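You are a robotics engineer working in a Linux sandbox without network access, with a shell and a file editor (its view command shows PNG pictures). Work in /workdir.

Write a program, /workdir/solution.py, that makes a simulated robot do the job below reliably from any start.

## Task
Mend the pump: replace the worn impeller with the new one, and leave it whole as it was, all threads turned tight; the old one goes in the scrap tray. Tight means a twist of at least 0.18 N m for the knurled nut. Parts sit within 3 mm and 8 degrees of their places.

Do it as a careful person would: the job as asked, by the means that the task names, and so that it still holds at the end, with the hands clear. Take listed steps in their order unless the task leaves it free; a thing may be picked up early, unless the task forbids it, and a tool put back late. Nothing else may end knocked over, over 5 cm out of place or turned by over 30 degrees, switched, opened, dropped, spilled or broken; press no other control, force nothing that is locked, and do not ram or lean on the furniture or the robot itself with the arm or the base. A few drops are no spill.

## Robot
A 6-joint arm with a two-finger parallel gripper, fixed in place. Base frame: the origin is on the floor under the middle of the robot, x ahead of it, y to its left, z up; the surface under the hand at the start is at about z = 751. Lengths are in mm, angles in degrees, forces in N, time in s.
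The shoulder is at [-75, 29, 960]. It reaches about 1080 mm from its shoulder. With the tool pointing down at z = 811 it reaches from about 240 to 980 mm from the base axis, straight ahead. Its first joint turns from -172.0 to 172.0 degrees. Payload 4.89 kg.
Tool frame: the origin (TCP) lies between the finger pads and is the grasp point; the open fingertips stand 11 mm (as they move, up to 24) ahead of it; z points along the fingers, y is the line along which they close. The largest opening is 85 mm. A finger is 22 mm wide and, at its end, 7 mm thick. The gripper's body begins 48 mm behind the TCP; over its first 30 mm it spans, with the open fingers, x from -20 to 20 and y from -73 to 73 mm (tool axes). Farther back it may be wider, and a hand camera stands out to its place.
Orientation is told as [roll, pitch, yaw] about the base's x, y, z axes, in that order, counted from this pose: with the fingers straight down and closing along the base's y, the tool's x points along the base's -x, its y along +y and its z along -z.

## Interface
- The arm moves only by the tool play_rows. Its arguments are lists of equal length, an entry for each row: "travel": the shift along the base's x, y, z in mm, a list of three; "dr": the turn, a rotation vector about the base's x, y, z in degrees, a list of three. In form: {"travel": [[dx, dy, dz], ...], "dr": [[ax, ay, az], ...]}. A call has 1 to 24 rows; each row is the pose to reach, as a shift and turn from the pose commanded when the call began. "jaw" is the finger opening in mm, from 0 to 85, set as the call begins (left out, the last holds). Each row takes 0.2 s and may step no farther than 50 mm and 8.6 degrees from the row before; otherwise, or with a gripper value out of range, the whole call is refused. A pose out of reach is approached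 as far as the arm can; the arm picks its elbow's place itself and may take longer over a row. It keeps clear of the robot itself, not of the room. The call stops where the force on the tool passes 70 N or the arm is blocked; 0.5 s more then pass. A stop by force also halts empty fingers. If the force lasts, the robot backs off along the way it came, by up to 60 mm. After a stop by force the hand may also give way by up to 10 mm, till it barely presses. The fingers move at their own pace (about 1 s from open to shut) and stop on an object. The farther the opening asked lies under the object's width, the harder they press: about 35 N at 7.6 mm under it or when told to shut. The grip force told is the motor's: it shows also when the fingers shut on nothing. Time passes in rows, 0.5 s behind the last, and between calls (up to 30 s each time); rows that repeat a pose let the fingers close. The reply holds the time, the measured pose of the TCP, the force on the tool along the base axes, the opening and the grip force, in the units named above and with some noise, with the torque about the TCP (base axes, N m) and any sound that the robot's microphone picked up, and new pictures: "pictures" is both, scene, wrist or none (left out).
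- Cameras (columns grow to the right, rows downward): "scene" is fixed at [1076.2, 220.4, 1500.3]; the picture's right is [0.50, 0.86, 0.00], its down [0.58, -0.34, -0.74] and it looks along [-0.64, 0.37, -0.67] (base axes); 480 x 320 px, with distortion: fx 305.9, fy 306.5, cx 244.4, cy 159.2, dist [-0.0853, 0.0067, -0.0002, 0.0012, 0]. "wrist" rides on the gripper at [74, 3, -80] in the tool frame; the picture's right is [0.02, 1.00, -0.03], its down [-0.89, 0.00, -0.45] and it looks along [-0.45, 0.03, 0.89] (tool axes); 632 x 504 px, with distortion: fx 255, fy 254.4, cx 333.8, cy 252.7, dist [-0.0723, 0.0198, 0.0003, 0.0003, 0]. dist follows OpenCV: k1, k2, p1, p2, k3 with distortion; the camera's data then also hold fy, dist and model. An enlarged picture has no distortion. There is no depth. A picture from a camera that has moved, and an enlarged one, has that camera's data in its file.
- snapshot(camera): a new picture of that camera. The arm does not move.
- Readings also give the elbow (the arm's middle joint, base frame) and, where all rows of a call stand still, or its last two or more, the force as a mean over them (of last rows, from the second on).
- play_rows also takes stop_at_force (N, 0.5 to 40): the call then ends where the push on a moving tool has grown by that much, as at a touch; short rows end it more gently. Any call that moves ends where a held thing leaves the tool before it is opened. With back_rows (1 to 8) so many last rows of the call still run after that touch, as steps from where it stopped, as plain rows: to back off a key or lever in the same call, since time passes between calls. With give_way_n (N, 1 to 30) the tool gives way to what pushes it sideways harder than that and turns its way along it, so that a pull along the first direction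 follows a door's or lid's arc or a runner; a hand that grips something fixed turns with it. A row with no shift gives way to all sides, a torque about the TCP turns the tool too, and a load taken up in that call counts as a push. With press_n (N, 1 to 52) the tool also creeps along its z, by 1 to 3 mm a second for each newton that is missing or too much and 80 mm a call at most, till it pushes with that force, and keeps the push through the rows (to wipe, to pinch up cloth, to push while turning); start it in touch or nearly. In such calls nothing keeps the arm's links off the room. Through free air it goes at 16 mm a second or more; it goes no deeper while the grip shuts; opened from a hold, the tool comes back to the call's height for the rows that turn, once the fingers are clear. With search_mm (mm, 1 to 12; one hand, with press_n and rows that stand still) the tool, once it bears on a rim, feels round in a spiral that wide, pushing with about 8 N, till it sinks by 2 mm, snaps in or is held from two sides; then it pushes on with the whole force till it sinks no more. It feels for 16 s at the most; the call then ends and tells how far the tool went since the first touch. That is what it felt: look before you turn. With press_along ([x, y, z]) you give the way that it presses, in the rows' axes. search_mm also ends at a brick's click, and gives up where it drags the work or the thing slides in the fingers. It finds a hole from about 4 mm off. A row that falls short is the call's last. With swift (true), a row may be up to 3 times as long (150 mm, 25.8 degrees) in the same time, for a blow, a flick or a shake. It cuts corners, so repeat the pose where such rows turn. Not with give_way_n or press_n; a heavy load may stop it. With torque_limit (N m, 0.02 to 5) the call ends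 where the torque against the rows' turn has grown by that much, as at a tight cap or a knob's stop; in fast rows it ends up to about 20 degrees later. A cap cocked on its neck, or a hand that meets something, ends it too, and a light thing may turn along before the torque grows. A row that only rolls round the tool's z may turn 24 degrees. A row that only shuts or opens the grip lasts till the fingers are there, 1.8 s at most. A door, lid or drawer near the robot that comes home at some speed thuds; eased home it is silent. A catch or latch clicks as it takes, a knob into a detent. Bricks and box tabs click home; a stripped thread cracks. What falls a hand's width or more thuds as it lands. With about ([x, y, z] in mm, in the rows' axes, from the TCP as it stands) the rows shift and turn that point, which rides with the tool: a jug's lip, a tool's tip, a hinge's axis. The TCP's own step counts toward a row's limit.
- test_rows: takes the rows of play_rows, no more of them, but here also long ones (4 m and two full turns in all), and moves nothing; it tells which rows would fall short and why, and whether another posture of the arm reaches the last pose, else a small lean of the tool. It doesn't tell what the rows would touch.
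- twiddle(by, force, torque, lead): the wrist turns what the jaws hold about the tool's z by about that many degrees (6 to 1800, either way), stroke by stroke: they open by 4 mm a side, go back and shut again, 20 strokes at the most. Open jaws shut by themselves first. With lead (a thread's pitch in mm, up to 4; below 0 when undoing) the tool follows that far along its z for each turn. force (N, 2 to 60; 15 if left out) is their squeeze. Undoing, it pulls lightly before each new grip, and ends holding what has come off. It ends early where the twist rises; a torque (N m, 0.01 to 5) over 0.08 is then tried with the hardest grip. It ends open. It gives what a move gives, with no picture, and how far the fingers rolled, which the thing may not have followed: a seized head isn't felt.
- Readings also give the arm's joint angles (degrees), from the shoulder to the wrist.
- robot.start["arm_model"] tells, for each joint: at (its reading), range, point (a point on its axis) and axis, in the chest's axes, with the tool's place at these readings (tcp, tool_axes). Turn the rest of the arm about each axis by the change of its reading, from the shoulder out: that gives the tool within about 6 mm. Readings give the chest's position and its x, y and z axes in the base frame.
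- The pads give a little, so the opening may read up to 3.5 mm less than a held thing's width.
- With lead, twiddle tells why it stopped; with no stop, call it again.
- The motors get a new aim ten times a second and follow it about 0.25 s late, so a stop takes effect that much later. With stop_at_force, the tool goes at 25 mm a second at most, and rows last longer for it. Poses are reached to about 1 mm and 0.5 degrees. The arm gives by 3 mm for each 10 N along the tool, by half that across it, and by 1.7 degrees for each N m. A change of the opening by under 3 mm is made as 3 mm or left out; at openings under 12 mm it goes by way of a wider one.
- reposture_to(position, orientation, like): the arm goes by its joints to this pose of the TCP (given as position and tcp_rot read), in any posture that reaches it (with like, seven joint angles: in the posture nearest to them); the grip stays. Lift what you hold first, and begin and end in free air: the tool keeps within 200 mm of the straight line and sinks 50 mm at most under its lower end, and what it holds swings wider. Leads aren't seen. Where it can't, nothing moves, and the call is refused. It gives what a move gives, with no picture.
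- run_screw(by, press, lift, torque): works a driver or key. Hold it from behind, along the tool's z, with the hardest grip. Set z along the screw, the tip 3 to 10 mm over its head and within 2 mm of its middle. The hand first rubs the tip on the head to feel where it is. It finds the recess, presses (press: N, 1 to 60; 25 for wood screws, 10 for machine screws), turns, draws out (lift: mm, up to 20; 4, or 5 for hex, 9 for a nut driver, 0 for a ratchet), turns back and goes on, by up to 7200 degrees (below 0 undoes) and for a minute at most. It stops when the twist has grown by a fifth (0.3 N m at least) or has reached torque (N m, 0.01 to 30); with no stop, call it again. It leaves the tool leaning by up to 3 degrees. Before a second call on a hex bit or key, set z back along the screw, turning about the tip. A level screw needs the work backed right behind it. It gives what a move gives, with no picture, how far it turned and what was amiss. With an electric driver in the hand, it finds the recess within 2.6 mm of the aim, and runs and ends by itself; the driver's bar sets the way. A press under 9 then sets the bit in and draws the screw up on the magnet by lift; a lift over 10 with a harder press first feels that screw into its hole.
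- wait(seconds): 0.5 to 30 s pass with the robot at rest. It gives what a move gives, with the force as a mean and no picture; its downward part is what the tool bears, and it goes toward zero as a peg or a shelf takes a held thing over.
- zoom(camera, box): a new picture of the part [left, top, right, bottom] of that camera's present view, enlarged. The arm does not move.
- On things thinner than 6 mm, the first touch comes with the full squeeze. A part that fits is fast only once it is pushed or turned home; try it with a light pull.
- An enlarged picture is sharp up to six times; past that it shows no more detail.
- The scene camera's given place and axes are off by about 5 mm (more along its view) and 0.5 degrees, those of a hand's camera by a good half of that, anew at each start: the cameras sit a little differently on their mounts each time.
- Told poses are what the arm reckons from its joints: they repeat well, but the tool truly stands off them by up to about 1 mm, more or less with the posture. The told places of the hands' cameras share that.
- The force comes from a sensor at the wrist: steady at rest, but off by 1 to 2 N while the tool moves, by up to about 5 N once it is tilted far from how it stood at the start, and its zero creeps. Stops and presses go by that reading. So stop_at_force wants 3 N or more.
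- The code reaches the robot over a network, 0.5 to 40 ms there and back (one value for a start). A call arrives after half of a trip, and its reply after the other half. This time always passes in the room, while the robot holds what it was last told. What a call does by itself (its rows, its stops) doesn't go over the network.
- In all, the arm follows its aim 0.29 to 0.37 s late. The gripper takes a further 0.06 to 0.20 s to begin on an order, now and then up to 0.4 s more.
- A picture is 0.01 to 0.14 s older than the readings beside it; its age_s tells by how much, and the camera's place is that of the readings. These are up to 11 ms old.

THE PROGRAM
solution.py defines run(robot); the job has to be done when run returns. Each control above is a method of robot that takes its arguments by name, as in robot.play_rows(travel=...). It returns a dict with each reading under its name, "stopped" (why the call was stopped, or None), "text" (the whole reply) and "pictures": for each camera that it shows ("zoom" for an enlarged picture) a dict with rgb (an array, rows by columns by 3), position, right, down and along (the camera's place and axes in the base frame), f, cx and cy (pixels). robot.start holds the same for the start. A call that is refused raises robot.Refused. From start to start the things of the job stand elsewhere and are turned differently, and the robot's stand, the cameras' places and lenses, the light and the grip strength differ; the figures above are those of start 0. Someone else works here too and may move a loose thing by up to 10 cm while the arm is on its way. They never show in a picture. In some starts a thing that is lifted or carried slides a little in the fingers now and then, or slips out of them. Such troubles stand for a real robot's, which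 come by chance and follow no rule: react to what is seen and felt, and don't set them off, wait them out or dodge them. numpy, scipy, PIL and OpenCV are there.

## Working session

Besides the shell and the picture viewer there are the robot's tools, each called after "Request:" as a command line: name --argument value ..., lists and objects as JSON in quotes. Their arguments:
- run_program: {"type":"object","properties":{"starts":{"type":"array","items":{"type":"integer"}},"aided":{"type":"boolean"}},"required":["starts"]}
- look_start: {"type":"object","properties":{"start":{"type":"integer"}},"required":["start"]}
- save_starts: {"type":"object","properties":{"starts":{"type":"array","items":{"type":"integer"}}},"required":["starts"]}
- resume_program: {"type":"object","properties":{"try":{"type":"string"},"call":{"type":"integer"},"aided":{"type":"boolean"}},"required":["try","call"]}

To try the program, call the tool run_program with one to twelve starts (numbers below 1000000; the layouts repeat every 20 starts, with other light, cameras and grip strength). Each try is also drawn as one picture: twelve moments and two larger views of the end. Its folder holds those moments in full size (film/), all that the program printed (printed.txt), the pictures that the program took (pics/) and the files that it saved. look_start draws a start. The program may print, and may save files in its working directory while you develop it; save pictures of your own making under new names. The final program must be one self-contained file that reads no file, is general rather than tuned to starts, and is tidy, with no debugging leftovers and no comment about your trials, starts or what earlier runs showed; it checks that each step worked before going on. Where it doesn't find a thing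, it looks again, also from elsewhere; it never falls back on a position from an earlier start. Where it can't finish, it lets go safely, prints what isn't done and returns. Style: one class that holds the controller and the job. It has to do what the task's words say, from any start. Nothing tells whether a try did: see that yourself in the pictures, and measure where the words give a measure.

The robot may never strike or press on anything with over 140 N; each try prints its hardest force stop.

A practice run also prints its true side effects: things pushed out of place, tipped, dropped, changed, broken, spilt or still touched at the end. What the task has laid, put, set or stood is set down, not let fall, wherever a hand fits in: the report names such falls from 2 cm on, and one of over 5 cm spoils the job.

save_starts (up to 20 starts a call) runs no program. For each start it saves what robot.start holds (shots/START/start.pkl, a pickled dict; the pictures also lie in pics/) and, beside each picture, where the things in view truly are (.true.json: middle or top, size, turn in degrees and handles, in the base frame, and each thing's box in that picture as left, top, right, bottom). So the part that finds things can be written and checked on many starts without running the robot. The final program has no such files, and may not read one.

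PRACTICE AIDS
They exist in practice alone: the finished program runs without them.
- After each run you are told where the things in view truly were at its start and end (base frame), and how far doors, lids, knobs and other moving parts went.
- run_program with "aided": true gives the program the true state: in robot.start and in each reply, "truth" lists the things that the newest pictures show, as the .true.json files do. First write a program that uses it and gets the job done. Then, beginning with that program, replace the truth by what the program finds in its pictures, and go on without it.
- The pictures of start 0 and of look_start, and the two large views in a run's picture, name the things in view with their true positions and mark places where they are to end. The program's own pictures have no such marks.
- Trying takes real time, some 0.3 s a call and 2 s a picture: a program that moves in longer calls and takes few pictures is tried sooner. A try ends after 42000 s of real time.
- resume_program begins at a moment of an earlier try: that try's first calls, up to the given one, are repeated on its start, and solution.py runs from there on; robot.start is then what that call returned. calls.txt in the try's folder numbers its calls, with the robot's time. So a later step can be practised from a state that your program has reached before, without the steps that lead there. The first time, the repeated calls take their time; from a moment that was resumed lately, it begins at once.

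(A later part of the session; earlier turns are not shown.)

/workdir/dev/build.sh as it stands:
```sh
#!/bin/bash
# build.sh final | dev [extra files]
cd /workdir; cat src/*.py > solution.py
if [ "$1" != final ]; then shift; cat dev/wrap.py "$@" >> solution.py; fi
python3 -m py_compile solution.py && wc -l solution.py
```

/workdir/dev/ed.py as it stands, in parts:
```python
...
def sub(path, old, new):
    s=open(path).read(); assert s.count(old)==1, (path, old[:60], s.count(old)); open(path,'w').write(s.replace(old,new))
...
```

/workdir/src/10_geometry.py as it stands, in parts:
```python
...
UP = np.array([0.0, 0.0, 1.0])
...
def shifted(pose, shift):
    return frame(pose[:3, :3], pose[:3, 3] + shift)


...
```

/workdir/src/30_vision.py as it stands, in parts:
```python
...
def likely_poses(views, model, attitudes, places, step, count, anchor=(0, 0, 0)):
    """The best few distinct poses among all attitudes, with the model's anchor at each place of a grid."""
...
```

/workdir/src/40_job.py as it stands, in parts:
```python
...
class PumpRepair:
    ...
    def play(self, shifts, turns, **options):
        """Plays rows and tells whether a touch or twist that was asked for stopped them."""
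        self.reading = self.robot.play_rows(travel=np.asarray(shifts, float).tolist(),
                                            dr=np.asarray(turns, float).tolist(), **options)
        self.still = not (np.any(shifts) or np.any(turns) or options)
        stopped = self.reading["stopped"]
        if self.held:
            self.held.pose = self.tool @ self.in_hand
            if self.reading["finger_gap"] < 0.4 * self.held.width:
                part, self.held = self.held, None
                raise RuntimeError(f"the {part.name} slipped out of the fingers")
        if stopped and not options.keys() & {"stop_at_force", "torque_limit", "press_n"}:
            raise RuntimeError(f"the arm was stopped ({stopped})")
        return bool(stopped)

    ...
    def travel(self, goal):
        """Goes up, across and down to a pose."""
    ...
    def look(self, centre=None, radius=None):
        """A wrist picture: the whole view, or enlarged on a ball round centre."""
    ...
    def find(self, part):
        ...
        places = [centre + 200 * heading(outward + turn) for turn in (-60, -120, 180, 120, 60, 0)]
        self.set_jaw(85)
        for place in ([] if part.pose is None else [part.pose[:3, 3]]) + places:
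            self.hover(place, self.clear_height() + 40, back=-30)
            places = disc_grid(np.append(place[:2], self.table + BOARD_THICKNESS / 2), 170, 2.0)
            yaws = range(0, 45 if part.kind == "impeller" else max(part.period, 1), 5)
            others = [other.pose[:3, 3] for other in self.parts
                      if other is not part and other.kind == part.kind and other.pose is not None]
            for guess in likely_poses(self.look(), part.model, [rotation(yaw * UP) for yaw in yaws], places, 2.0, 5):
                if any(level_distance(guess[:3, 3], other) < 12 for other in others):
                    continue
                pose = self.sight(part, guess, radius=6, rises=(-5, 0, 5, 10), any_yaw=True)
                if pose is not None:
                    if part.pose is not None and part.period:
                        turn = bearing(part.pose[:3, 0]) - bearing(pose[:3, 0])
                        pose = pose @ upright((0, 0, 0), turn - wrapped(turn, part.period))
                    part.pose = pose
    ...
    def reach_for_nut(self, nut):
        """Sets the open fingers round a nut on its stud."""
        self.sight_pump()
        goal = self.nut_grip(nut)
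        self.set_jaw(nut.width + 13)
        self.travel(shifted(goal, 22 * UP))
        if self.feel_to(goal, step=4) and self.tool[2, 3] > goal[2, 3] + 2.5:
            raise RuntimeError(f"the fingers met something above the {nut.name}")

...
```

```bash
cd /workdir && cat dev/wrap.py dev/drop1.py dev/t2.py dev/ed.py dev/lib.py; ls dev runs | head -150
```

```text
# ======== development wrapper ========
import pickle as _pk, time as _tm, traceback as _tb
np.set_printoptions(precision=2, suppress=True, linewidth=200)
_LOG = []
def _log(*a): _LOG.append(' '.join(str(x) for x in a))
def _ps(p): return 'None' if p is None else '%s yaw %.1f tilt %.1f' % (p[:3,3], bearing(p[:3,0]), tilt_of(p))
class _Rec:
    def __init__(s, r): s._r = r; s.start = r.start; s.Refused = r.Refused; s.calls = []; s.truth = None; s.npic = 0
    def __getattr__(s, name):
        def call(**kw):
            try: rep = getattr(s._r, name)(**kw)
            except s.Refused as e:
                _log('   REFUSED', name, e); s.calls.append((name, kw, str(e))); raise
            slim = dict(rep); slim['pictures'] = {k: {a: b for a, b in v.items() if a != 'rgb'} for k, v in (rep.get('pictures') or {}).items()}
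            s.calls.append((name, kw, slim))
            if slim['pictures']: s.truth = rep.get('truth'); s.npic += 1; _log('  c%d' % len(s.calls), name, 'pic', s.npic, kw.get('box', ''))
            else:
                extra = [l for l in rep['text'].split('\n') if not l.startswith(('t:', 'position', 'tcp_rot', 'contact_f', 'ft_t', 'finger_gap', 'gripper_f', 'joint', 'elbow', 'chest', 'mean force', 'truth'))]
                _log('  c%d' % len(s.calls), 't', rep['t'], len(kw.get('travel', [])), np.round(kw['travel'][-1], 1), np.round(kw['dr'][-1], 1), {k: v for k, v in kw.items() if k not in ('travel', 'dr')} or '', '->', rep['position'], rep['tcp_rot'], 'j', rep['joint angles'][-1], 'F', rep['contact_force'], 'Tz', rep['ft_torque'][2], 'gap', rep['finger_gap'], rep['gripper_force'], ' | '.join(e[:150] for e in extra))
            return rep
        return call
def _hook(job, rec):
    def wrap(name, after=None):
        f = getattr(job, name, None)
        if f is None: return
        def g(*a, **k):
            _log('>', name, *[getattr(x, 'name', x if isinstance(x, (str, float, int)) else '') for x in a])
            try: r = f(*a, **k)
            except RuntimeError as e:
                _log('!', name, e); raise
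            if after: _log('<', name, after(r, *a))
            return r
        setattr(job, name, g)
    def truth(part, pose):
        if pose is None or not rec.truth: return ''
        c = apply(pose, part.top/2*UP); key = {'nut': 'nut', 'cover': 'cover'}.get(part.kind, part.name)
        T = [t for t in rec.truth if key in t['name']]
        if not T: return ''
        t = min(T, key=lambda t: np.linalg.norm(c-t['centre'])); tc = np.array(t['centre'])
        if part.kind == 'cover': tc = tc - 9.6*job.scale*heading(t['yaw']+90)
        return 'ERR %s yaw %.1f tilt %s' % (c-tc, wrapped(bearing(pose[:3,0])-t['yaw'], part.period or 1e-9), t['tilt'])
    wrap('sight', lambda r, part, *a: '%s %s %s' % (part.name, _ps(r), truth(part, r)))
    wrap('survey', lambda r: 'mount %s scale %.4f pump %s table %.1f' % (job.mount_error, job.scale, _ps(job.pump), job.table))
    wrap('sight_pump', lambda r: '%s lifts %s' % (_ps(job.pump), np.array([n.lift for n in job.nuts])))
    wrap('find_tray', lambda r: job.tray); wrap('free_spot', lambda r, p: r); wrap('comes_free', lambda r: r); wrap('twist_up', lambda r, *a: r)
    wrap('check_hold', lambda r: 'slid %.2f in_hand %s' % (r, _ps(job.in_hand)))
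    for n in 'attempt find grasp set_down fetch line_up unscrew put_on_stud lower_onto run_down check_home back_off search right_up'.split(): wrap(n)
    global best_fit
    bf = best_fit
    def best_fit(view, model, guess, *a, **k):
        t = _tm.process_time(); r = bf(view, model, guess, *a, **k); _log('    fit pic', rec.npic, 'n', len(model.points), _ps(r[0]), 'share %.2f' % r[1], '%.1fs' % (_tm.process_time()-t))
        rec.fits.append(dict(pic=rec.npic, model=model, guess=guess, pose=r[0], share=r[1], camera=view.camera, tool=view.tool, gap=view.gap, screens=view.screens, a=a, k=k, truth=rec.truth)); return r
def run(robot):
    rec = _Rec(robot); rec.fits = []; job = PumpRepair(rec); _hook(job, rec)
    try: _main(job, rec)
    except Exception: print(_tb.format_exc()[-900:])
    finally:
        _pk.dump(dict(start=robot.start, calls=rec.calls, fits=rec.fits), open('rec.pkl', 'wb')); open('log.txt', 'w').write('\n'.join(_LOG)+'\n')
def _main(job, rec): job.run()

def _save(job, rec, name, pic, rep):
    r = job.reading
    _pk.dump(dict(pic=pic, rot=r['tcp_rot'], pos=r['position'], gap=r['finger_gap'], truth=rep.get('truth'), mount=job.mount_error, scale=job.scale, pump=job.pump, table=job.table), open(name + '.pkl', 'wb'))
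def _shot(job, rec, name, centre=None, radius=None):
    job.rest()
    rep = rec.snapshot(camera='wrist') if centre is None else rec.zoom(camera='wrist', box=job.zoom_box(centre, radius))
    _save(job, rec, name, list(rep['pictures'].values())[0], rep); return rep.get('truth')
_SEEN = []
def _drop(job, rec, rng, part, spot, name, inbound):
    home = job.home_of(part)[:3, 3]; d = unit((spot - home) * (1, 1, 0))
    L = next(l for l in range(300, 0, -2) if level_distance(home + l * d, job.pump[:3, 3]) < (62 if part.kind == 'nut' else 56) * job.scale + min(part.radius, 52))
    at = rng.uniform(0, L) if rng.random() < 0.8 else 0
    sgn = -1 if inbound else 1
    p0 = job.aloft(job.carrying_pose(upright(home + (at - sgn * 10 * (at > 0)) * d), range(0, 360, 5)))
    job.move(job.aloft(job.tool)); job.travel(p0)
    job.held = None; part.on_pump = False
    job.move(shifted(p0, sgn * 70 * d * (at > 0)), jaw=float(part.width + 20))
    job.set_jaw(85); job.hover(home + at * d, job.clear_height() + 70, back=-30)
    T = _shot(job, rec, name + '_wide') + rec.snapshot(camera='scene')['truth']
    key = {'nut': 'nut', 'cover': 'cover'}.get(part.kind, part.name)
    T = [t for t in T if key in t['name']]
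    if key == 'nut':
        known = _SEEN + [apply(job.home_of(n), 8 * UP) for n in job.nuts if n.on_pump]
        T = [t for t in T if all(np.linalg.norm(np.subtract(t['centre'], k)) > 8 for k in known)]
    if not T: print(name, 'unseen'); return None
    t = T[0]; c = np.array(t['centre']); rel = apply(np.linalg.inv(job.pump), c)
    print(name, 'in' if inbound else 'out', 'at %.0f/%.0f' % (at, L), 'r %.0f b %.0f h %.0f tilt %s' % (np.hypot(*rel[:2]), bearing(rel), c[2] - job.table, t['tilt']))
    for k, (turn, back) in enumerate(((-60, -20), (60, -20))):
        job.hover(c, job.clear_height() + 30, back=back, turn=turn); _shot(job, rec, '%s_z%d' % (name, k), c, part.radius + 15)
    part.pose = upright(c - part.top / 2 * UP, t['yaw'])
    if c[2] < job.table + 80: _SEEN.append(c)
    return t
def _main(job, rec):
    rng = np.random.default_rng(int(abs(rec.start['position'][0]) * 10))
    job.survey(); print('rim', job.pump[2, 3], [t['foot_top_z'] for t in rec.truth if 'cover' in t['name']], KNOB_TOP * job.scale); job.find_the_rest()
    spot = job.free_spot(job.cover)
    for k, turn in enumerate((0, 90, -90)):
        job.hover(spot, job.clear_height(), turn=turn); job.rest()
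        sc = make_view(rec.start['pictures']['scene']); u, v = project(sc, apply(job.tool, (0, 0, -110)))
        rep = rec.zoom(camera='scene', box=[int(u - 90), int(v - 60), int(u + 90), int(v + 60)]); _save(job, rec, 'hand%d' % k, rep['pictures']['zoom'], rep)
    for i, nut in enumerate(job.nuts):
        for rep in range(2):
            try:
                job.unscrew(nut); t = _drop(job, rec, rng, nut, spot, 'nut%d%d' % (i, rep), rng.random() < 0.5)
            except RuntimeError as e:
                print(e); job.back_off(); nut.on_pump = True; t = None; continue
            if t is None or t['centre'][2] < job.table + 80: break
            if level_distance(t['centre'], job.home_of(nut)[:3, 3]) < 3: nut.on_pump = True; continue
            if t['tilt'] < 5:
                job.attempt('x', lambda: (job.grasp(nut), job.park()), 1); _SEEN.append(apply(nut.pose, 8 * UP)); break
            return
        if nut.on_pump: job.take_off(nut); _SEEN.append(apply(nut.pose, 8 * UP))
    job.sight_pump(); job.grasp(job.cover); job.rise(30, step=3); job.cover.on_pump = False
    job.park(); job.pull_worn_impeller()
    t = _drop(job, rec, rng, job.worn, job.tray[0], 'worn', False)
    if t and t['centre'][2] > job.table + 80: return
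    job.fetch(job.new); t = _drop(job, rec, rng, job.new, job.new.pose[:3, 3].copy(), 'new', True)
    job.fetch(job.cover); t = _drop(job, rec, rng, job.cover, job.cover.pose[:3, 3].copy(), 'cover', rng.random() < 0.5)
exec(open('/workdir/dev/lib.py').read())
def ld(p):
    d=pickle.load(open(p,'rb')); v=load(p); v2=remounted(v,d['mount']); v2.d=d; return v2
def outline(kind,s):
    return {'nut':lathe_model([(NUT_RADIUS,NUT_COLLAR,NUT_TOP),(7.1,0,NUT_COLLAR)],[(3.05,0),(3.05,NUT_TOP)],s),
     'cover':lathe_model([(HOUSING_RADIUS,0,PLATE),(KNOB_RADIUS,PLATE,KNOB_TOP)],[(15,0)],s),
     'impeller':lathe_model([(DISC_RADIUS,0,2.6),(HUB_RADIUS,2.6,HUB_TOP-.7)],[(4.6,0),(4.6,HUB_TOP)],s)}[kind]
def cases():
    for f in sorted(glob.glob('/workdir/runs/011_start*/*_z0.pkl')):
        n=f.split('/')[-1][:-7]; kind='nut' if 'nut' in n else 'cover' if n=='cover' else 'impeller'
        vs=[ld(f),ld(f.replace('z0','z1'))]
        key={'nut':'nut','cover':'cover'}.get(kind,n)
        T=[t for v in vs for t in v.truth if key in t['name']]
        if not T: continue
        t=min(T,key=lambda t:sum(np.linalg.norm(project(v,t['centre'])-(316,252)) for v in vs))
        yield f,n,kind,vs,t
if __name__=='__main__':
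  ims=[]; rng=np.random.default_rng(0); out={}
  for f,n,kind,vs,t in cases():
    s=vs[0].d['scale']; p=make_part(n,kind,s); m=outline(kind,s); t0=time.time()
    step=p.radius**0.6/3
    c=np.array(t['centre'])+rng.uniform(-1,1,3)*(step,step,3*step)
    poses=likely_poses(vs,m,all_attitudes(15),disc_grid(c,4*step,step,np.arange(-7,8)*step),step,6,p.top/2*UP)
    fits=sorted([fit_pose(vs,m,q,(4,4,4,8,8,8),step) for q in poses],key=lambda f:-f[1])
    q=fits[0][0]; out[f]=q
    print(f[18:-7].ljust(16),'true',t['tilt'],'err',apply(q,p.top/2*UP)-t['centre'],' '.join('%.0f:%.2f'%(tilt_of(a),b) for a,b in fits),'%.1fs'%(time.time()-t0))
    if abs(tilt_of(q)-t['tilt'])>6 or fits[0][1]<0.45: ims+= [draw(v,[(seen_from(m,apply(np.linalg.inv(q),v.camera[:3,3])),q)]) for v in vs]
  pickle.dump(out,open('/workdir/dev/poses011.pkl','wb'))
  if ims: sheet(ims[:16],4,450)
import re
def sub(path, old, new):
    s=open(path).read(); assert s.count(old)==1, (path, old[:60], s.count(old)); open(path,'w').write(s.replace(old,new))
def _rep(path, pattern, new):
    s=open(path).read(); m=re.search(pattern, s, re.S|re.M); assert m, pattern
    tail=m.group(0)[len(m.group(0).rstrip('\n')):]
    open(path,'w').write(s[:m.start()]+(new.strip('\n')+tail if new else '')+s[m.end():])
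def method(name, new, path='/workdir/src/40_job.py'): _rep(path, r'^(    @\w+\n)?    def %s\(.*?(?=^    (def |@|# ---)|^\S|\Z)'%name, new)
def func(path, name, new): _rep(path, r'^def %s\(.*?(?=^\S|\Z)'%name, new)
G,M,V,J=['/workdir/src/'+n for n in ('10_geometry.py','20_models.py','30_vision.py','40_job.py')]
import glob, pickle, sys, time
from PIL import Image
for _f in sorted(glob.glob('/workdir/src/*.py')): exec(compile(open(_f).read(), _f, 'exec'))
np.set_printoptions(precision=2, suppress=True, linewidth=200)
def load(path):
    d = pickle.load(open(path, 'rb'))
    tool = frame(Rotation.from_euler('xyz', d['rot'], degrees=True).as_matrix() @ FINGERS_DOWN, d['pos'])
    v = make_view(d['pic'], tool, d['gap']); v.truth = d.get('truth'); v.name = path
    return v
def tru(v, name): return [t for t in v.truth if t['name'] == name]
def draw(view, items, gain=1.0):
    im = np.clip(255*(view.rgb/255)**(1/gain), 0, 255).astype(np.uint8).copy()
    for model, pose in items:
        vis = visible(view, model, pose)
        for p, ok in zip(project(view, apply(pose, model.points)), vis):
            if np.abs(p).max() < 5000 and ok: cv2.circle(im, tuple(np.round(p*8).astype(int)), 9, (0,255,0), -1, cv2.LINE_AA, 3)
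    cv2.putText(im, getattr(view,'name','')[-34:], (3,14), 0, 0.5, (255,255,0), 1)
    return im
def sheet(ims, cols=3, w=632, out='/workdir/pics/m.png'):
    ims = [cv2.resize(i, (w, int(i.shape[0]*w/i.shape[1])), interpolation=cv2.INTER_AREA) for i in ims]; h = max(i.shape[0] for i in ims)
    M = np.zeros((h*((len(ims)+cols-1)//cols), w*cols, 3), np.uint8)
    for k, i in enumerate(ims): M[k//cols*h:k//cols*h+i.shape[0], k%cols*w:k%cols*w+w] = i
    Image.fromarray(M).save(out)
def corr(view, c):
    m = np.linalg.inv(view.tool) @ view.camera
    return SimpleNamespace(**{**vars(view), 'camera': view.tool @ nudged(m, c)})
def ortho(view, pose, z, half, ppm):
    g = (np.arange(int(2*half*ppm))+0.5)/ppm-half; X, Y = np.meshgrid(g, -g)
    uv = project(view, apply(pose, np.stack([X, Y, np.full(X.shape, z)], -1)))
    return sample(view.rgb, uv[...,0], uv[...,1]).astype(np.uint8)
def cal0(s):
    C = pickle.load(open('/workdir/dev/cal.pkl','rb')); c = C[s][:6].copy(); c[2] = C[s][8]; return c
SC = {0:1.002,3:1.130,7:1.134,8:1.091,9:1.079,11:.981,12:1.023,17:1.004}
dev:
base.py
build.sh
cal.pkl
coarse.py
drop1.py
ed.py
geo1.py
geo2.py
geo3.py
lib.py
mont.py
pix.py
poses011.pkl
src_v1
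t1.py
t2.py
wrap.py

runs:
002_start0
003_start0
004_start0
005_start0
006_start0
007_start0
008_start0
009_start0
009_start11
009_start12
009_start17
009_start3
009_start7
009_start8
009_start9
010_start0
010_start17
010_start3
010_start8
011_start1
011_start10
011_start13
011_start14
011_start15
011_start16
011_start18
011_start19
011_start2
011_start4
011_start5
011_start6
```

```bash
cd /workdir && cat > /tmp/e.py <<'EOF'
exec(open('/workdir/dev/ed.py').read())
sub(J,'likely_poses(self.look(), part.model','likely_poses([self.look()], part.model')
sub(J,'self.travel(shifted(goal, 22 * UP))','self.travel(shifted(goal, 28 * UP))')
sub(J,'if self.reading["finger_gap"] < 0.4 * self.held.width:','if self.reading["finger_gap"] < 0.4 * self.held.width or "left the tool" in (stopped or ""):')
EOF
python3 /tmp/e.py && dev/build.sh dev
```

```text
1445 solution.py
```

Request:
run_program --starts '[20,21,22,24,25,26,27,29,30,33,34,36]' --aided true

```text
start 20: the program ran to its end; ended at 991 s after 636 calls; force stops 0; side effects: none; picture: runs/012_start20/film.png
truly, at the start (base frame, mm): new impeller middle [770.0, 536.0, 774.0], turned 128.0 degrees; intake cover middle [580.0, 624.0, 884.0], turned -13.0 degrees; knurled nut middle [592.0, 673.0, 883.0], turned 173.0 degrees; knurled nut middle [521.0, 596.0, 883.0], turned 60.0 degrees; knurled nut middle [622.0, 573.0, 883.0], turned -31.0 degrees; scrap top [392.0, 569.0, 763.0], turned 46.0 degrees
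truly, at the end (base frame, mm): intake cover middle [580.0, 628.0, 884.0], turned -13.0 degrees; knurled nut middle [592.0, 677.0, 882.0], turned 155.0 degrees; knurled nut middle [520.0, 601.0, 882.0], turned 59.0 degrees; knurled nut middle [622.0, 577.0, 882.0], turned -127.0 degrees; worn impeller middle [395.0, 574.0, 778.0], turned 5.0 degrees; spare sump pump middle [599.0, 621.0, 825.0], turned -13.0 degrees; pump work board middle [567.0, 625.0, 755.0], turned -2.0 degrees; scrap tray middle [392.0, 571.0, 770.0], turned 46.0 degrees; sump pump leaflet middle [545.0, 846.0, 884.0], turned 2.0 degrees
The pump is mended.

start 21: the program ran to its end; ended at 1455 s after 928 calls; force stops 0; side effects: none; picture: runs/012_start21/film.png
truly, at the start (base frame, mm): new impeller middle [744.0, 427.0, 777.0], turned -81.0 degrees; intake cover middle [532.0, 511.0, 893.0], turned -14.0 degrees; knurled nut middle [546.0, 563.0, 893.0], turned 119.0 degrees; knurled nut middle [469.0, 484.0, 893.0], turned -166.0 degrees; knurled nut middle [576.0, 457.0, 891.0], turned -14.0 degrees; scrap top [366.0, 520.0, 765.0], turned -27.0 degrees; scrap tray middle [366.0, 520.0, 772.0], turned -27.0 degrees
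truly, at the end (base frame, mm): intake cover middle [525.0, 507.0, 893.0], turned -11.0 degrees; knurled nut middle [400.0, 353.0, 761.0], turned 51.0 degrees; knurled nut middle [626.0, 337.0, 761.0], turned -78.0 degrees; knurled nut middle [545.0, 313.0, 761.0], turned -3.0 degrees; worn impeller middle [366.0, 519.0, 781.0], turned -4.0 degrees; scrap top [363.0, 518.0, 765.0], turned -27.0 degrees; spare sump pump middle [546.0, 501.0, 830.0], turned -11.0 degrees; scrap tray middle [363.0, 518.0, 772.0], turned -27.0 degrees; pump work board middle [528.0, 517.0, 757.0], turned -3.0 degrees; sump pump leaflet middle [442.0, 746.0, 885.0], turned -4.0 degrees
screw on nut 1: the first nut jammed above its seat
screw on nut 1: the first nut jammed above its seat
screw on nut 1: the first nut jammed above its seat
screw on nut 1: the first nut jammed above its seat
screw on nut 1: the first nut jammed above its seat
screw on nut 1: the first nut jammed above its seat
Not done: screw on nut 1; screw on nut 2; screw on nut 3; tighten nut 1; tighten nut 2; tighten nut 3

start 22: the program ran to its end; ended at 996 s after 629 calls; force stops 0; side effects: none; picture: runs/012_start22/film.png
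truly, at the start (base frame, mm): new impeller middle [679.0, 607.0, 777.0], turned 13.0 degrees; intake cover middle [452.0, 597.0, 889.0], turned 18.0 degrees; knurled nut middle [436.0, 646.0, 888.0], turned 18.0 degrees; knurled nut middle [414.0, 542.0, 889.0], turned -69.0 degrees; knurled nut middle [515.0, 575.0, 888.0], turned 18.0 degrees; scrap top [291.0, 572.0, 767.0], turned 162.0 degrees; spare sump pump middle [471.0, 601.0, 829.0], turned 18.0 degrees; pump work board middle [474.0, 584.0, 758.0], turned 4.0 degrees; scrap tray middle [291.0, 572.0, 773.0], turned 162.0 degrees; sump pump leaflet middle [439.0, 803.0, 887.0], turned 4.0 degrees
truly, at the end (base frame, mm): intake cover middle [452.0, 600.0, 889.0], turned 17.0 degrees; knurled nut middle [437.0, 649.0, 888.0], turned 66.0 degrees; knurled nut middle [414.0, 545.0, 888.0], turned 15.0 degrees; knurled nut middle [515.0, 577.0, 888.0], turned 42.0 degrees; worn impeller middle [293.0, 576.0, 781.0], turned 10.0 degrees; scrap top [291.0, 574.0, 767.0], turned 162.0 degrees; spare sump pump middle [472.0, 603.0, 829.0], turned 17.0 degrees; pump work board middle [474.0, 585.0, 758.0], turned 4.0 degrees; sump pump leaflet middle [439.0, 803.0, 887.0], turned 4.0 degrees; scrap tray middle [291.0, 574.0, 773.0], turned 162.0 degrees
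The pump is mended.

start 24: the program ran to its end; ended at 899 s after 611 calls; force stops 0; side effects: none; picture: runs/012_start24/film.png
truly, at the start (base frame, mm): new impeller middle [612.0, -611.0, 781.0], turned 178.0 degrees; intake cover middle [643.0, -367.0, 897.0], turned -84.0 degrees; knurled nut middle [696.0, -361.0, 896.0], turned -84.0 degrees; knurled nut middle [595.0, -317.0, 897.0], turned -129.0 degrees; knurled nut middle [607.0, -427.0, 896.0], turned -84.0 degrees; scrap top [634.0, -203.0, 770.0], turned -123.0 degrees; spare sump pump middle [643.0, -388.0, 835.0], turned -84.0 degrees; scrap tray middle [634.0, -203.0, 777.0], turned -123.0 degrees; pump work board middle [650.0, -360.0, 761.0], turned -84.0 degrees
truly, at the end (base frame, mm): intake cover middle [643.0, -368.0, 897.0], turned -83.0 degrees; knurled nut middle [696.0, -361.0, 896.0], turned 108.0 degrees; knurled nut middle [594.0, -318.0, 896.0], turned 101.0 degrees; knurled nut middle [608.0, -427.0, 896.0], turned 95.0 degrees; worn impeller middle [638.0, -201.0, 785.0], turned -75.0 degrees; spare sump pump middle [643.0, -388.0, 835.0], turned -83.0 degrees; pump work board middle [650.0, -361.0, 761.0], turned -84.0 degrees; scrap tray middle [634.0, -203.0, 777.0], turned -123.0 degrees; sump pump leaflet middle [904.0, -372.0, 889.0], turned -72.0 degrees
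The pump is mended.

start 25: the program ran to its end; ended at 968 s after 623 calls; force stops 0; side effects: none; picture: runs/012_start25/film.png
truly, at the start (base frame, mm): new impeller middle [703.0, 520.0, 769.0], turned -146.0 degrees; intake cover middle [456.0, 602.0, 885.0], turned -5.0 degrees; knurled nut middle [461.0, 655.0, 883.0], turned -5.0 degrees; knurled nut middle [398.0, 565.0, 884.0], turned -163.0 degrees; knurled nut middle [507.0, 555.0, 884.0], turned -50.0 degrees; scrap top [292.0, 586.0, 758.0], turned 171.0 degrees
truly, at the end (base frame, mm): intake cover middle [459.0, 603.0, 885.0], turned -6.0 degrees; knurled nut middle [463.0, 655.0, 883.0], turned -157.0 degrees; knurled nut middle [399.0, 566.0, 883.0], turned 22.0 degrees; knurled nut middle [508.0, 555.0, 883.0], turned 149.0 degrees; worn impeller middle [295.0, 590.0, 773.0], turned 10.0 degrees; scrap top [293.0, 586.0, 758.0], turned 171.0 degrees; spare sump pump middle [478.0, 598.0, 823.0], turned -6.0 degrees; pump work board middle [476.0, 586.0, 750.0], turned -3.0 degrees; scrap tray middle [293.0, 586.0, 765.0], turned 171.0 degrees; sump pump leaflet middle [538.0, 834.0, 878.0], turned -7.0 degrees
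The pump is mended.

start 26: the program ran to its end; ended at 1692 s after 981 calls; force stops 0; side effects: none; picture: runs/012_start26/film.png
truly, at the start (base frame, mm): new impeller middle [656.0, -292.0, 777.0], turned -40.0 degrees; intake cover middle [620.0, -60.0, 897.0], turned -94.0 degrees; knurled nut middle [676.0, -64.0, 896.0], turned -94.0 degrees; knurled nut middle [581.0, 0.0, 897.0], turned -97.0 degrees; knurled nut middle [572.0, -114.0, 896.0], turned -94.0 degrees; scrap top [588.0, 94.0, 765.0], turned -161.0 degrees; scrap tray middle [588.0, 94.0, 771.0], turned -161.0 degrees; spare sump pump middle [616.0, -81.0, 832.0], turned -94.0 degrees
truly, at the end (base frame, mm): intake cover middle [628.0, -59.0, 897.0], turned -94.0 degrees; knurled nut middle [429.0, -37.0, 761.0], turned -140.0 degrees; knurled nut middle [433.0, -131.0, 761.0], turned -64.0 degrees; knurled nut middle [437.0, 49.0, 761.0], turned -81.0 degrees; worn impeller middle [593.0, 96.0, 780.0], turned -95.0 degrees; scrap top [591.0, 95.0, 765.0], turned -161.0 degrees; spare sump pump middle [623.0, -80.0, 832.0], turned -94.0 degrees; pump work board middle [619.0, -77.0, 756.0], turned -85.0 degrees; scrap tray middle [591.0, 95.0, 771.0], turned -161.0 degrees
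screw on nut 1: the first nut jammed above its seat
screw on nut 1: the first nut jammed above its seat
screw on nut 1: the first nut jammed above its seat
screw on nut 1: the first nut jammed above its seat
screw on nut 1: the first nut jammed above its seat
screw on nut 1: the first nut jammed above its seat
Not done: screw on nut 1; screw on nut 2; screw on nut 3; tighten nut 1; tighten nut 2; tighten nut 3

start 27: the program ran to its end; ended at 1631 s after 981 calls; force stops 0; side effects: none; picture: runs/012_start27/film.png
truly, at the start (base frame, mm): new impeller middle [643.0, 658.0, 778.0], turned -105.0 degrees; intake cover middle [405.0, 660.0, 902.0], turned 10.0 degrees; knurled nut middle [395.0, 716.0, 902.0], turned 140.0 degrees; knurled nut middle [355.0, 605.0, 901.0], turned 10.0 degrees; knurled nut middle [471.0, 626.0, 901.0], turned -75.0 degrees; scrap top [229.0, 634.0, 766.0], turned 93.0 degrees
truly, at the end (base frame, mm): intake cover middle [405.0, 664.0, 902.0], turned 10.0 degrees; knurled nut middle [503.0, 490.0, 762.0], turned -78.0 degrees; knurled nut middle [311.0, 485.0, 762.0], turned 24.0 degrees; knurled nut middle [423.0, 461.0, 762.0], turned -77.0 degrees; worn impeller middle [231.0, 639.0, 782.0], turned 21.0 degrees; scrap top [229.0, 636.0, 766.0], turned 93.0 degrees; spare sump pump middle [428.0, 666.0, 835.0], turned 10.0 degrees; pump work board middle [411.0, 664.0, 757.0], turned 4.0 degrees; scrap tray middle [229.0, 636.0, 773.0], turned 93.0 degrees; sump pump leaflet middle [397.0, 877.0, 886.0], turned 0.0 degrees
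screw on nut 1: the first nut jammed above its seat
screw on nut 1: the first nut jammed above its seat
screw on nut 1: the first nut jammed above its seat
screw on nut 1: the first nut jammed above its seat
screw on nut 1: the first nut jammed above its seat
screw on nut 1: the first nut jammed above its seat
Not done: screw on nut 1; screw on nut 2; screw on nut 3; tighten nut 1; tighten nut 2; tighten nut 3

start 29: the program ran to its end; ended at 459 s after 316 calls; force stops 0; side effects: none; picture: runs/012_start29/film.png
truly, at the start (base frame, mm): new impeller middle [52.0, -861.0, 771.0], turned -4.0 degrees; intake cover middle [217.0, -728.0, 889.0], turned -128.0 degrees; knurled nut middle [259.0, -761.0, 889.0], turned 170.0 degrees; knurled nut middle [217.0, -657.0, 887.0], turned -128.0 degrees; knurled nut middle [148.0, -746.0, 887.0], turned -128.0 degrees; scrap top [325.0, -567.0, 759.0], turned -33.0 degrees; scrap tray middle [325.0, -567.0, 766.0], turned -33.0 degrees
truly, at the end (base frame, mm): new impeller middle [52.0, -861.0, 771.0], turned -4.0 degrees; intake cover middle [-90.0, -715.0, 761.0], turned -145.0 degrees; knurled nut middle [84.0, -578.0, 755.0], turned -123.0 degrees; knurled nut middle [20.0, -693.0, 755.0], turned -114.0 degrees; knurled nut middle [160.0, -537.0, 755.0], turned -92.0 degrees; worn impeller middle [208.0, -721.0, 870.0], turned -128.0 degrees; scrap top [325.0, -567.0, 759.0], turned -33.0 degrees; spare sump pump middle [202.0, -743.0, 825.0], turned -128.0 degrees; pump work board middle [228.0, -720.0, 751.0], turned -129.0 degrees
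put the worn impeller in the tray: the pump is not to be seen
put the worn impeller in the tray: the pump is not to be seen
put the worn impeller in the tray: the pump is not to be seen
put the worn impeller in the tray: the pump is not to be seen
put the worn impeller in the tray: the pump is not to be seen
put the worn impeller in the tray: the pump is not to be seen
Not done: put the worn impeller in the tray; fit the new impeller; put the cover back; screw on nut 1; screw on nut 2; screw on nut 3; tighten nut 1; tighten nut 2; tighten nut 3

start 30: the program ran to its end; ended at 958 s after 605 calls; force stops 0; side effects: none; picture: runs/012_start30/film.png
truly, at the start (base frame, mm): new impeller middle [608.0, 580.0, 777.0], turned -80.0 degrees; intake cover middle [377.0, 647.0, 900.0], turned -2.0 degrees; knurled nut middle [379.0, 703.0, 898.0], turned -2.0 degrees; knurled nut middle [317.0, 605.0, 898.0], turned -2.0 degrees; knurled nut middle [433.0, 600.0, 899.0], turned 69.0 degrees; scrap top [221.0, 600.0, 765.0], turned -77.0 degrees; scrap tray middle [221.0, 600.0, 772.0], turned -77.0 degrees
truly, at the end (base frame, mm): intake cover middle [378.0, 648.0, 900.0], turned -2.0 degrees; knurled nut middle [380.0, 704.0, 898.0], turned 29.0 degrees; knurled nut middle [317.0, 606.0, 898.0], turned 30.0 degrees; knurled nut middle [433.0, 601.0, 898.0], turned 140.0 degrees; worn impeller middle [224.0, 604.0, 781.0], turned 15.0 degrees; scrap top [221.0, 601.0, 765.0], turned -77.0 degrees; spare sump pump middle [399.0, 645.0, 834.0], turned -3.0 degrees; pump work board middle [389.0, 621.0, 757.0], turned 1.0 degrees; sump pump leaflet middle [410.0, 849.0, 885.0], turned 2.0 degrees; scrap tray middle [221.0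, 601.0, 772.0], turned -77.0 degrees
The pump is mended.

start 33: the program ran to its end; ended at 1026 s after 649 calls; force stops 0; side effects: none; picture: runs/012_start33/film.png
truly, at the start (base frame, mm): new impeller middle [708.0, 723.0, 775.0], turned -123.0 degrees; intake cover middle [468.0, 671.0, 896.0], turned 20.0 degrees; knurled nut middle [449.0, 723.0, 894.0], turned 20.0 degrees; knurled nut middle [429.0, 610.0, 894.0], turned 20.0 degrees; knurled nut middle [536.0, 649.0, 894.0], turned 20.0 degrees; scrap top [326.0, 649.0, 764.0], turned -74.0 degrees
truly, at the end (base frame, mm): intake cover middle [469.0, 671.0, 896.0], turned 20.0 degrees; knurled nut middle [450.0, 724.0, 894.0], turned 18.0 degrees; knurled nut middle [430.0, 611.0, 894.0], turned 25.0 degrees; knurled nut middle [538.0, 650.0, 894.0], turned 5.0 degrees; worn impeller middle [328.0, 652.0, 779.0], turned 10.0 degrees; scrap top [326.0, 649.0, 764.0], turned -74.0 degrees; spare sump pump middle [490.0, 677.0, 831.0], turned 20.0 degrees; pump work board middle [485.0, 658.0, 755.0], turned 3.0 degrees; scrap tray middle [326.0, 649.0, 771.0], turned -74.0 degrees; sump pump leaflet middle [438.0, 904.0, 883.0], turned -1.0 degrees
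put the cover back: the cover is no longer where it was seen
The pump is mended.

start 34: the program ran to its end; ended at 961 s after 643 calls; force stops 0; side effects: none; picture: runs/012_start34/film.png
truly, at the start (base frame, mm): new impeller middle [658.0, 572.0, 781.0], turned -81.0 degrees; intake cover middle [472.0, 563.0, 890.0], turned 1.0 degrees; knurled nut middle [471.0, 613.0, 888.0], turned 1.0 degrees; knurled nut middle [421.0, 522.0, 889.0], turned 114.0 degrees; knurled nut middle [525.0, 525.0, 890.0], turned -146.0 degrees; scrap top [312.0, 557.0, 770.0], turned 10.0 degrees; scrap tray middle [312.0, 557.0, 777.0], turned 10.0 degrees
truly, at the end (base frame, mm): intake cover middle [475.0, 562.0, 890.0], turned 1.0 degrees; knurled nut middle [474.0, 612.0, 888.0], turned 138.0 degrees; knurled nut middle [424.0, 522.0, 888.0], turned -86.0 degrees; knurled nut middle [527.0, 524.0, 888.0], turned 83.0 degrees; worn impeller middle [317.0, 559.0, 785.0], turned 15.0 degrees; scrap top [313.0, 557.0, 770.0], turned 10.0 degrees; spare sump pump middle [494.0, 561.0, 831.0], turned 1.0 degrees; pump work board middle [489.0, 571.0, 762.0], turned 3.0 degrees; sump pump leaflet middle [488.0, 788.0, 891.0], turned 3.0 degrees; scrap tray middle [313.0, 557.0, 777.0], turned 10.0 degrees
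screw on nut 1: the first nut slipped out of the fingers
screw on nut 2: the second nut is no longer where it was seen
The pump is mended.

start 36: the program ran to its end; ended at 1560 s after 930 calls; force stops 0; side effects: none; picture: runs/012_start36/film.png
truly, at the start (base frame, mm): new impeller middle [596.0, -397.0, 768.0], turned -92.0 degrees; intake cover middle [614.0, -160.0, 884.0], turned -77.0 degrees; knurled nut middle [666.0, -148.0, 883.0], turned -77.0 degrees; knurled nut middle [561.0, -115.0, 884.0], turned 30.0 degrees; knurled nut middle [586.0, -223.0, 883.0], turned 51.0 degrees; scrap top [604.0, -7.0, 757.0], turned -167.0 degrees
truly, at the end (base frame, mm): intake cover middle [611.0, -151.0, 884.0], turned -72.0 degrees; knurled nut middle [477.0, -298.0, 752.0], turned -119.0 degrees; knurled nut middle [440.0, -66.0, 752.0], turned 83.0 degrees; knurled nut middle [417.0, -189.0, 752.0], turned 65.0 degrees; worn impeller middle [605.0, -2.0, 772.0], turned -60.0 degrees; scrap top [602.0, -3.0, 757.0], turned -167.0 degrees; spare sump pump middle [615.0, -172.0, 822.0], turned -72.0 degrees; pump work board middle [630.0, -173.0, 748.0], turned -84.0 degrees; scrap tray middle [602.0, -3.0, 765.0], turned -167.0 degrees; sump pump leaflet middle [866.0, -159.0, 876.0], turned -88.0 degrees
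screw on nut 1: the first nut jammed above its seat
screw on nut 1: the first nut jammed above its seat
screw on nut 1: the first nut jammed above its seat
screw on nut 1: the first nut jammed above its seat
screw on nut 1: the first nut jammed above its seat
screw on nut 1: the first nut jammed above its seat
Not done: screw on nut 1; screw on nut 2; screw on nut 3; tighten nut 1; tighten nut 2; tighten nut 3
```

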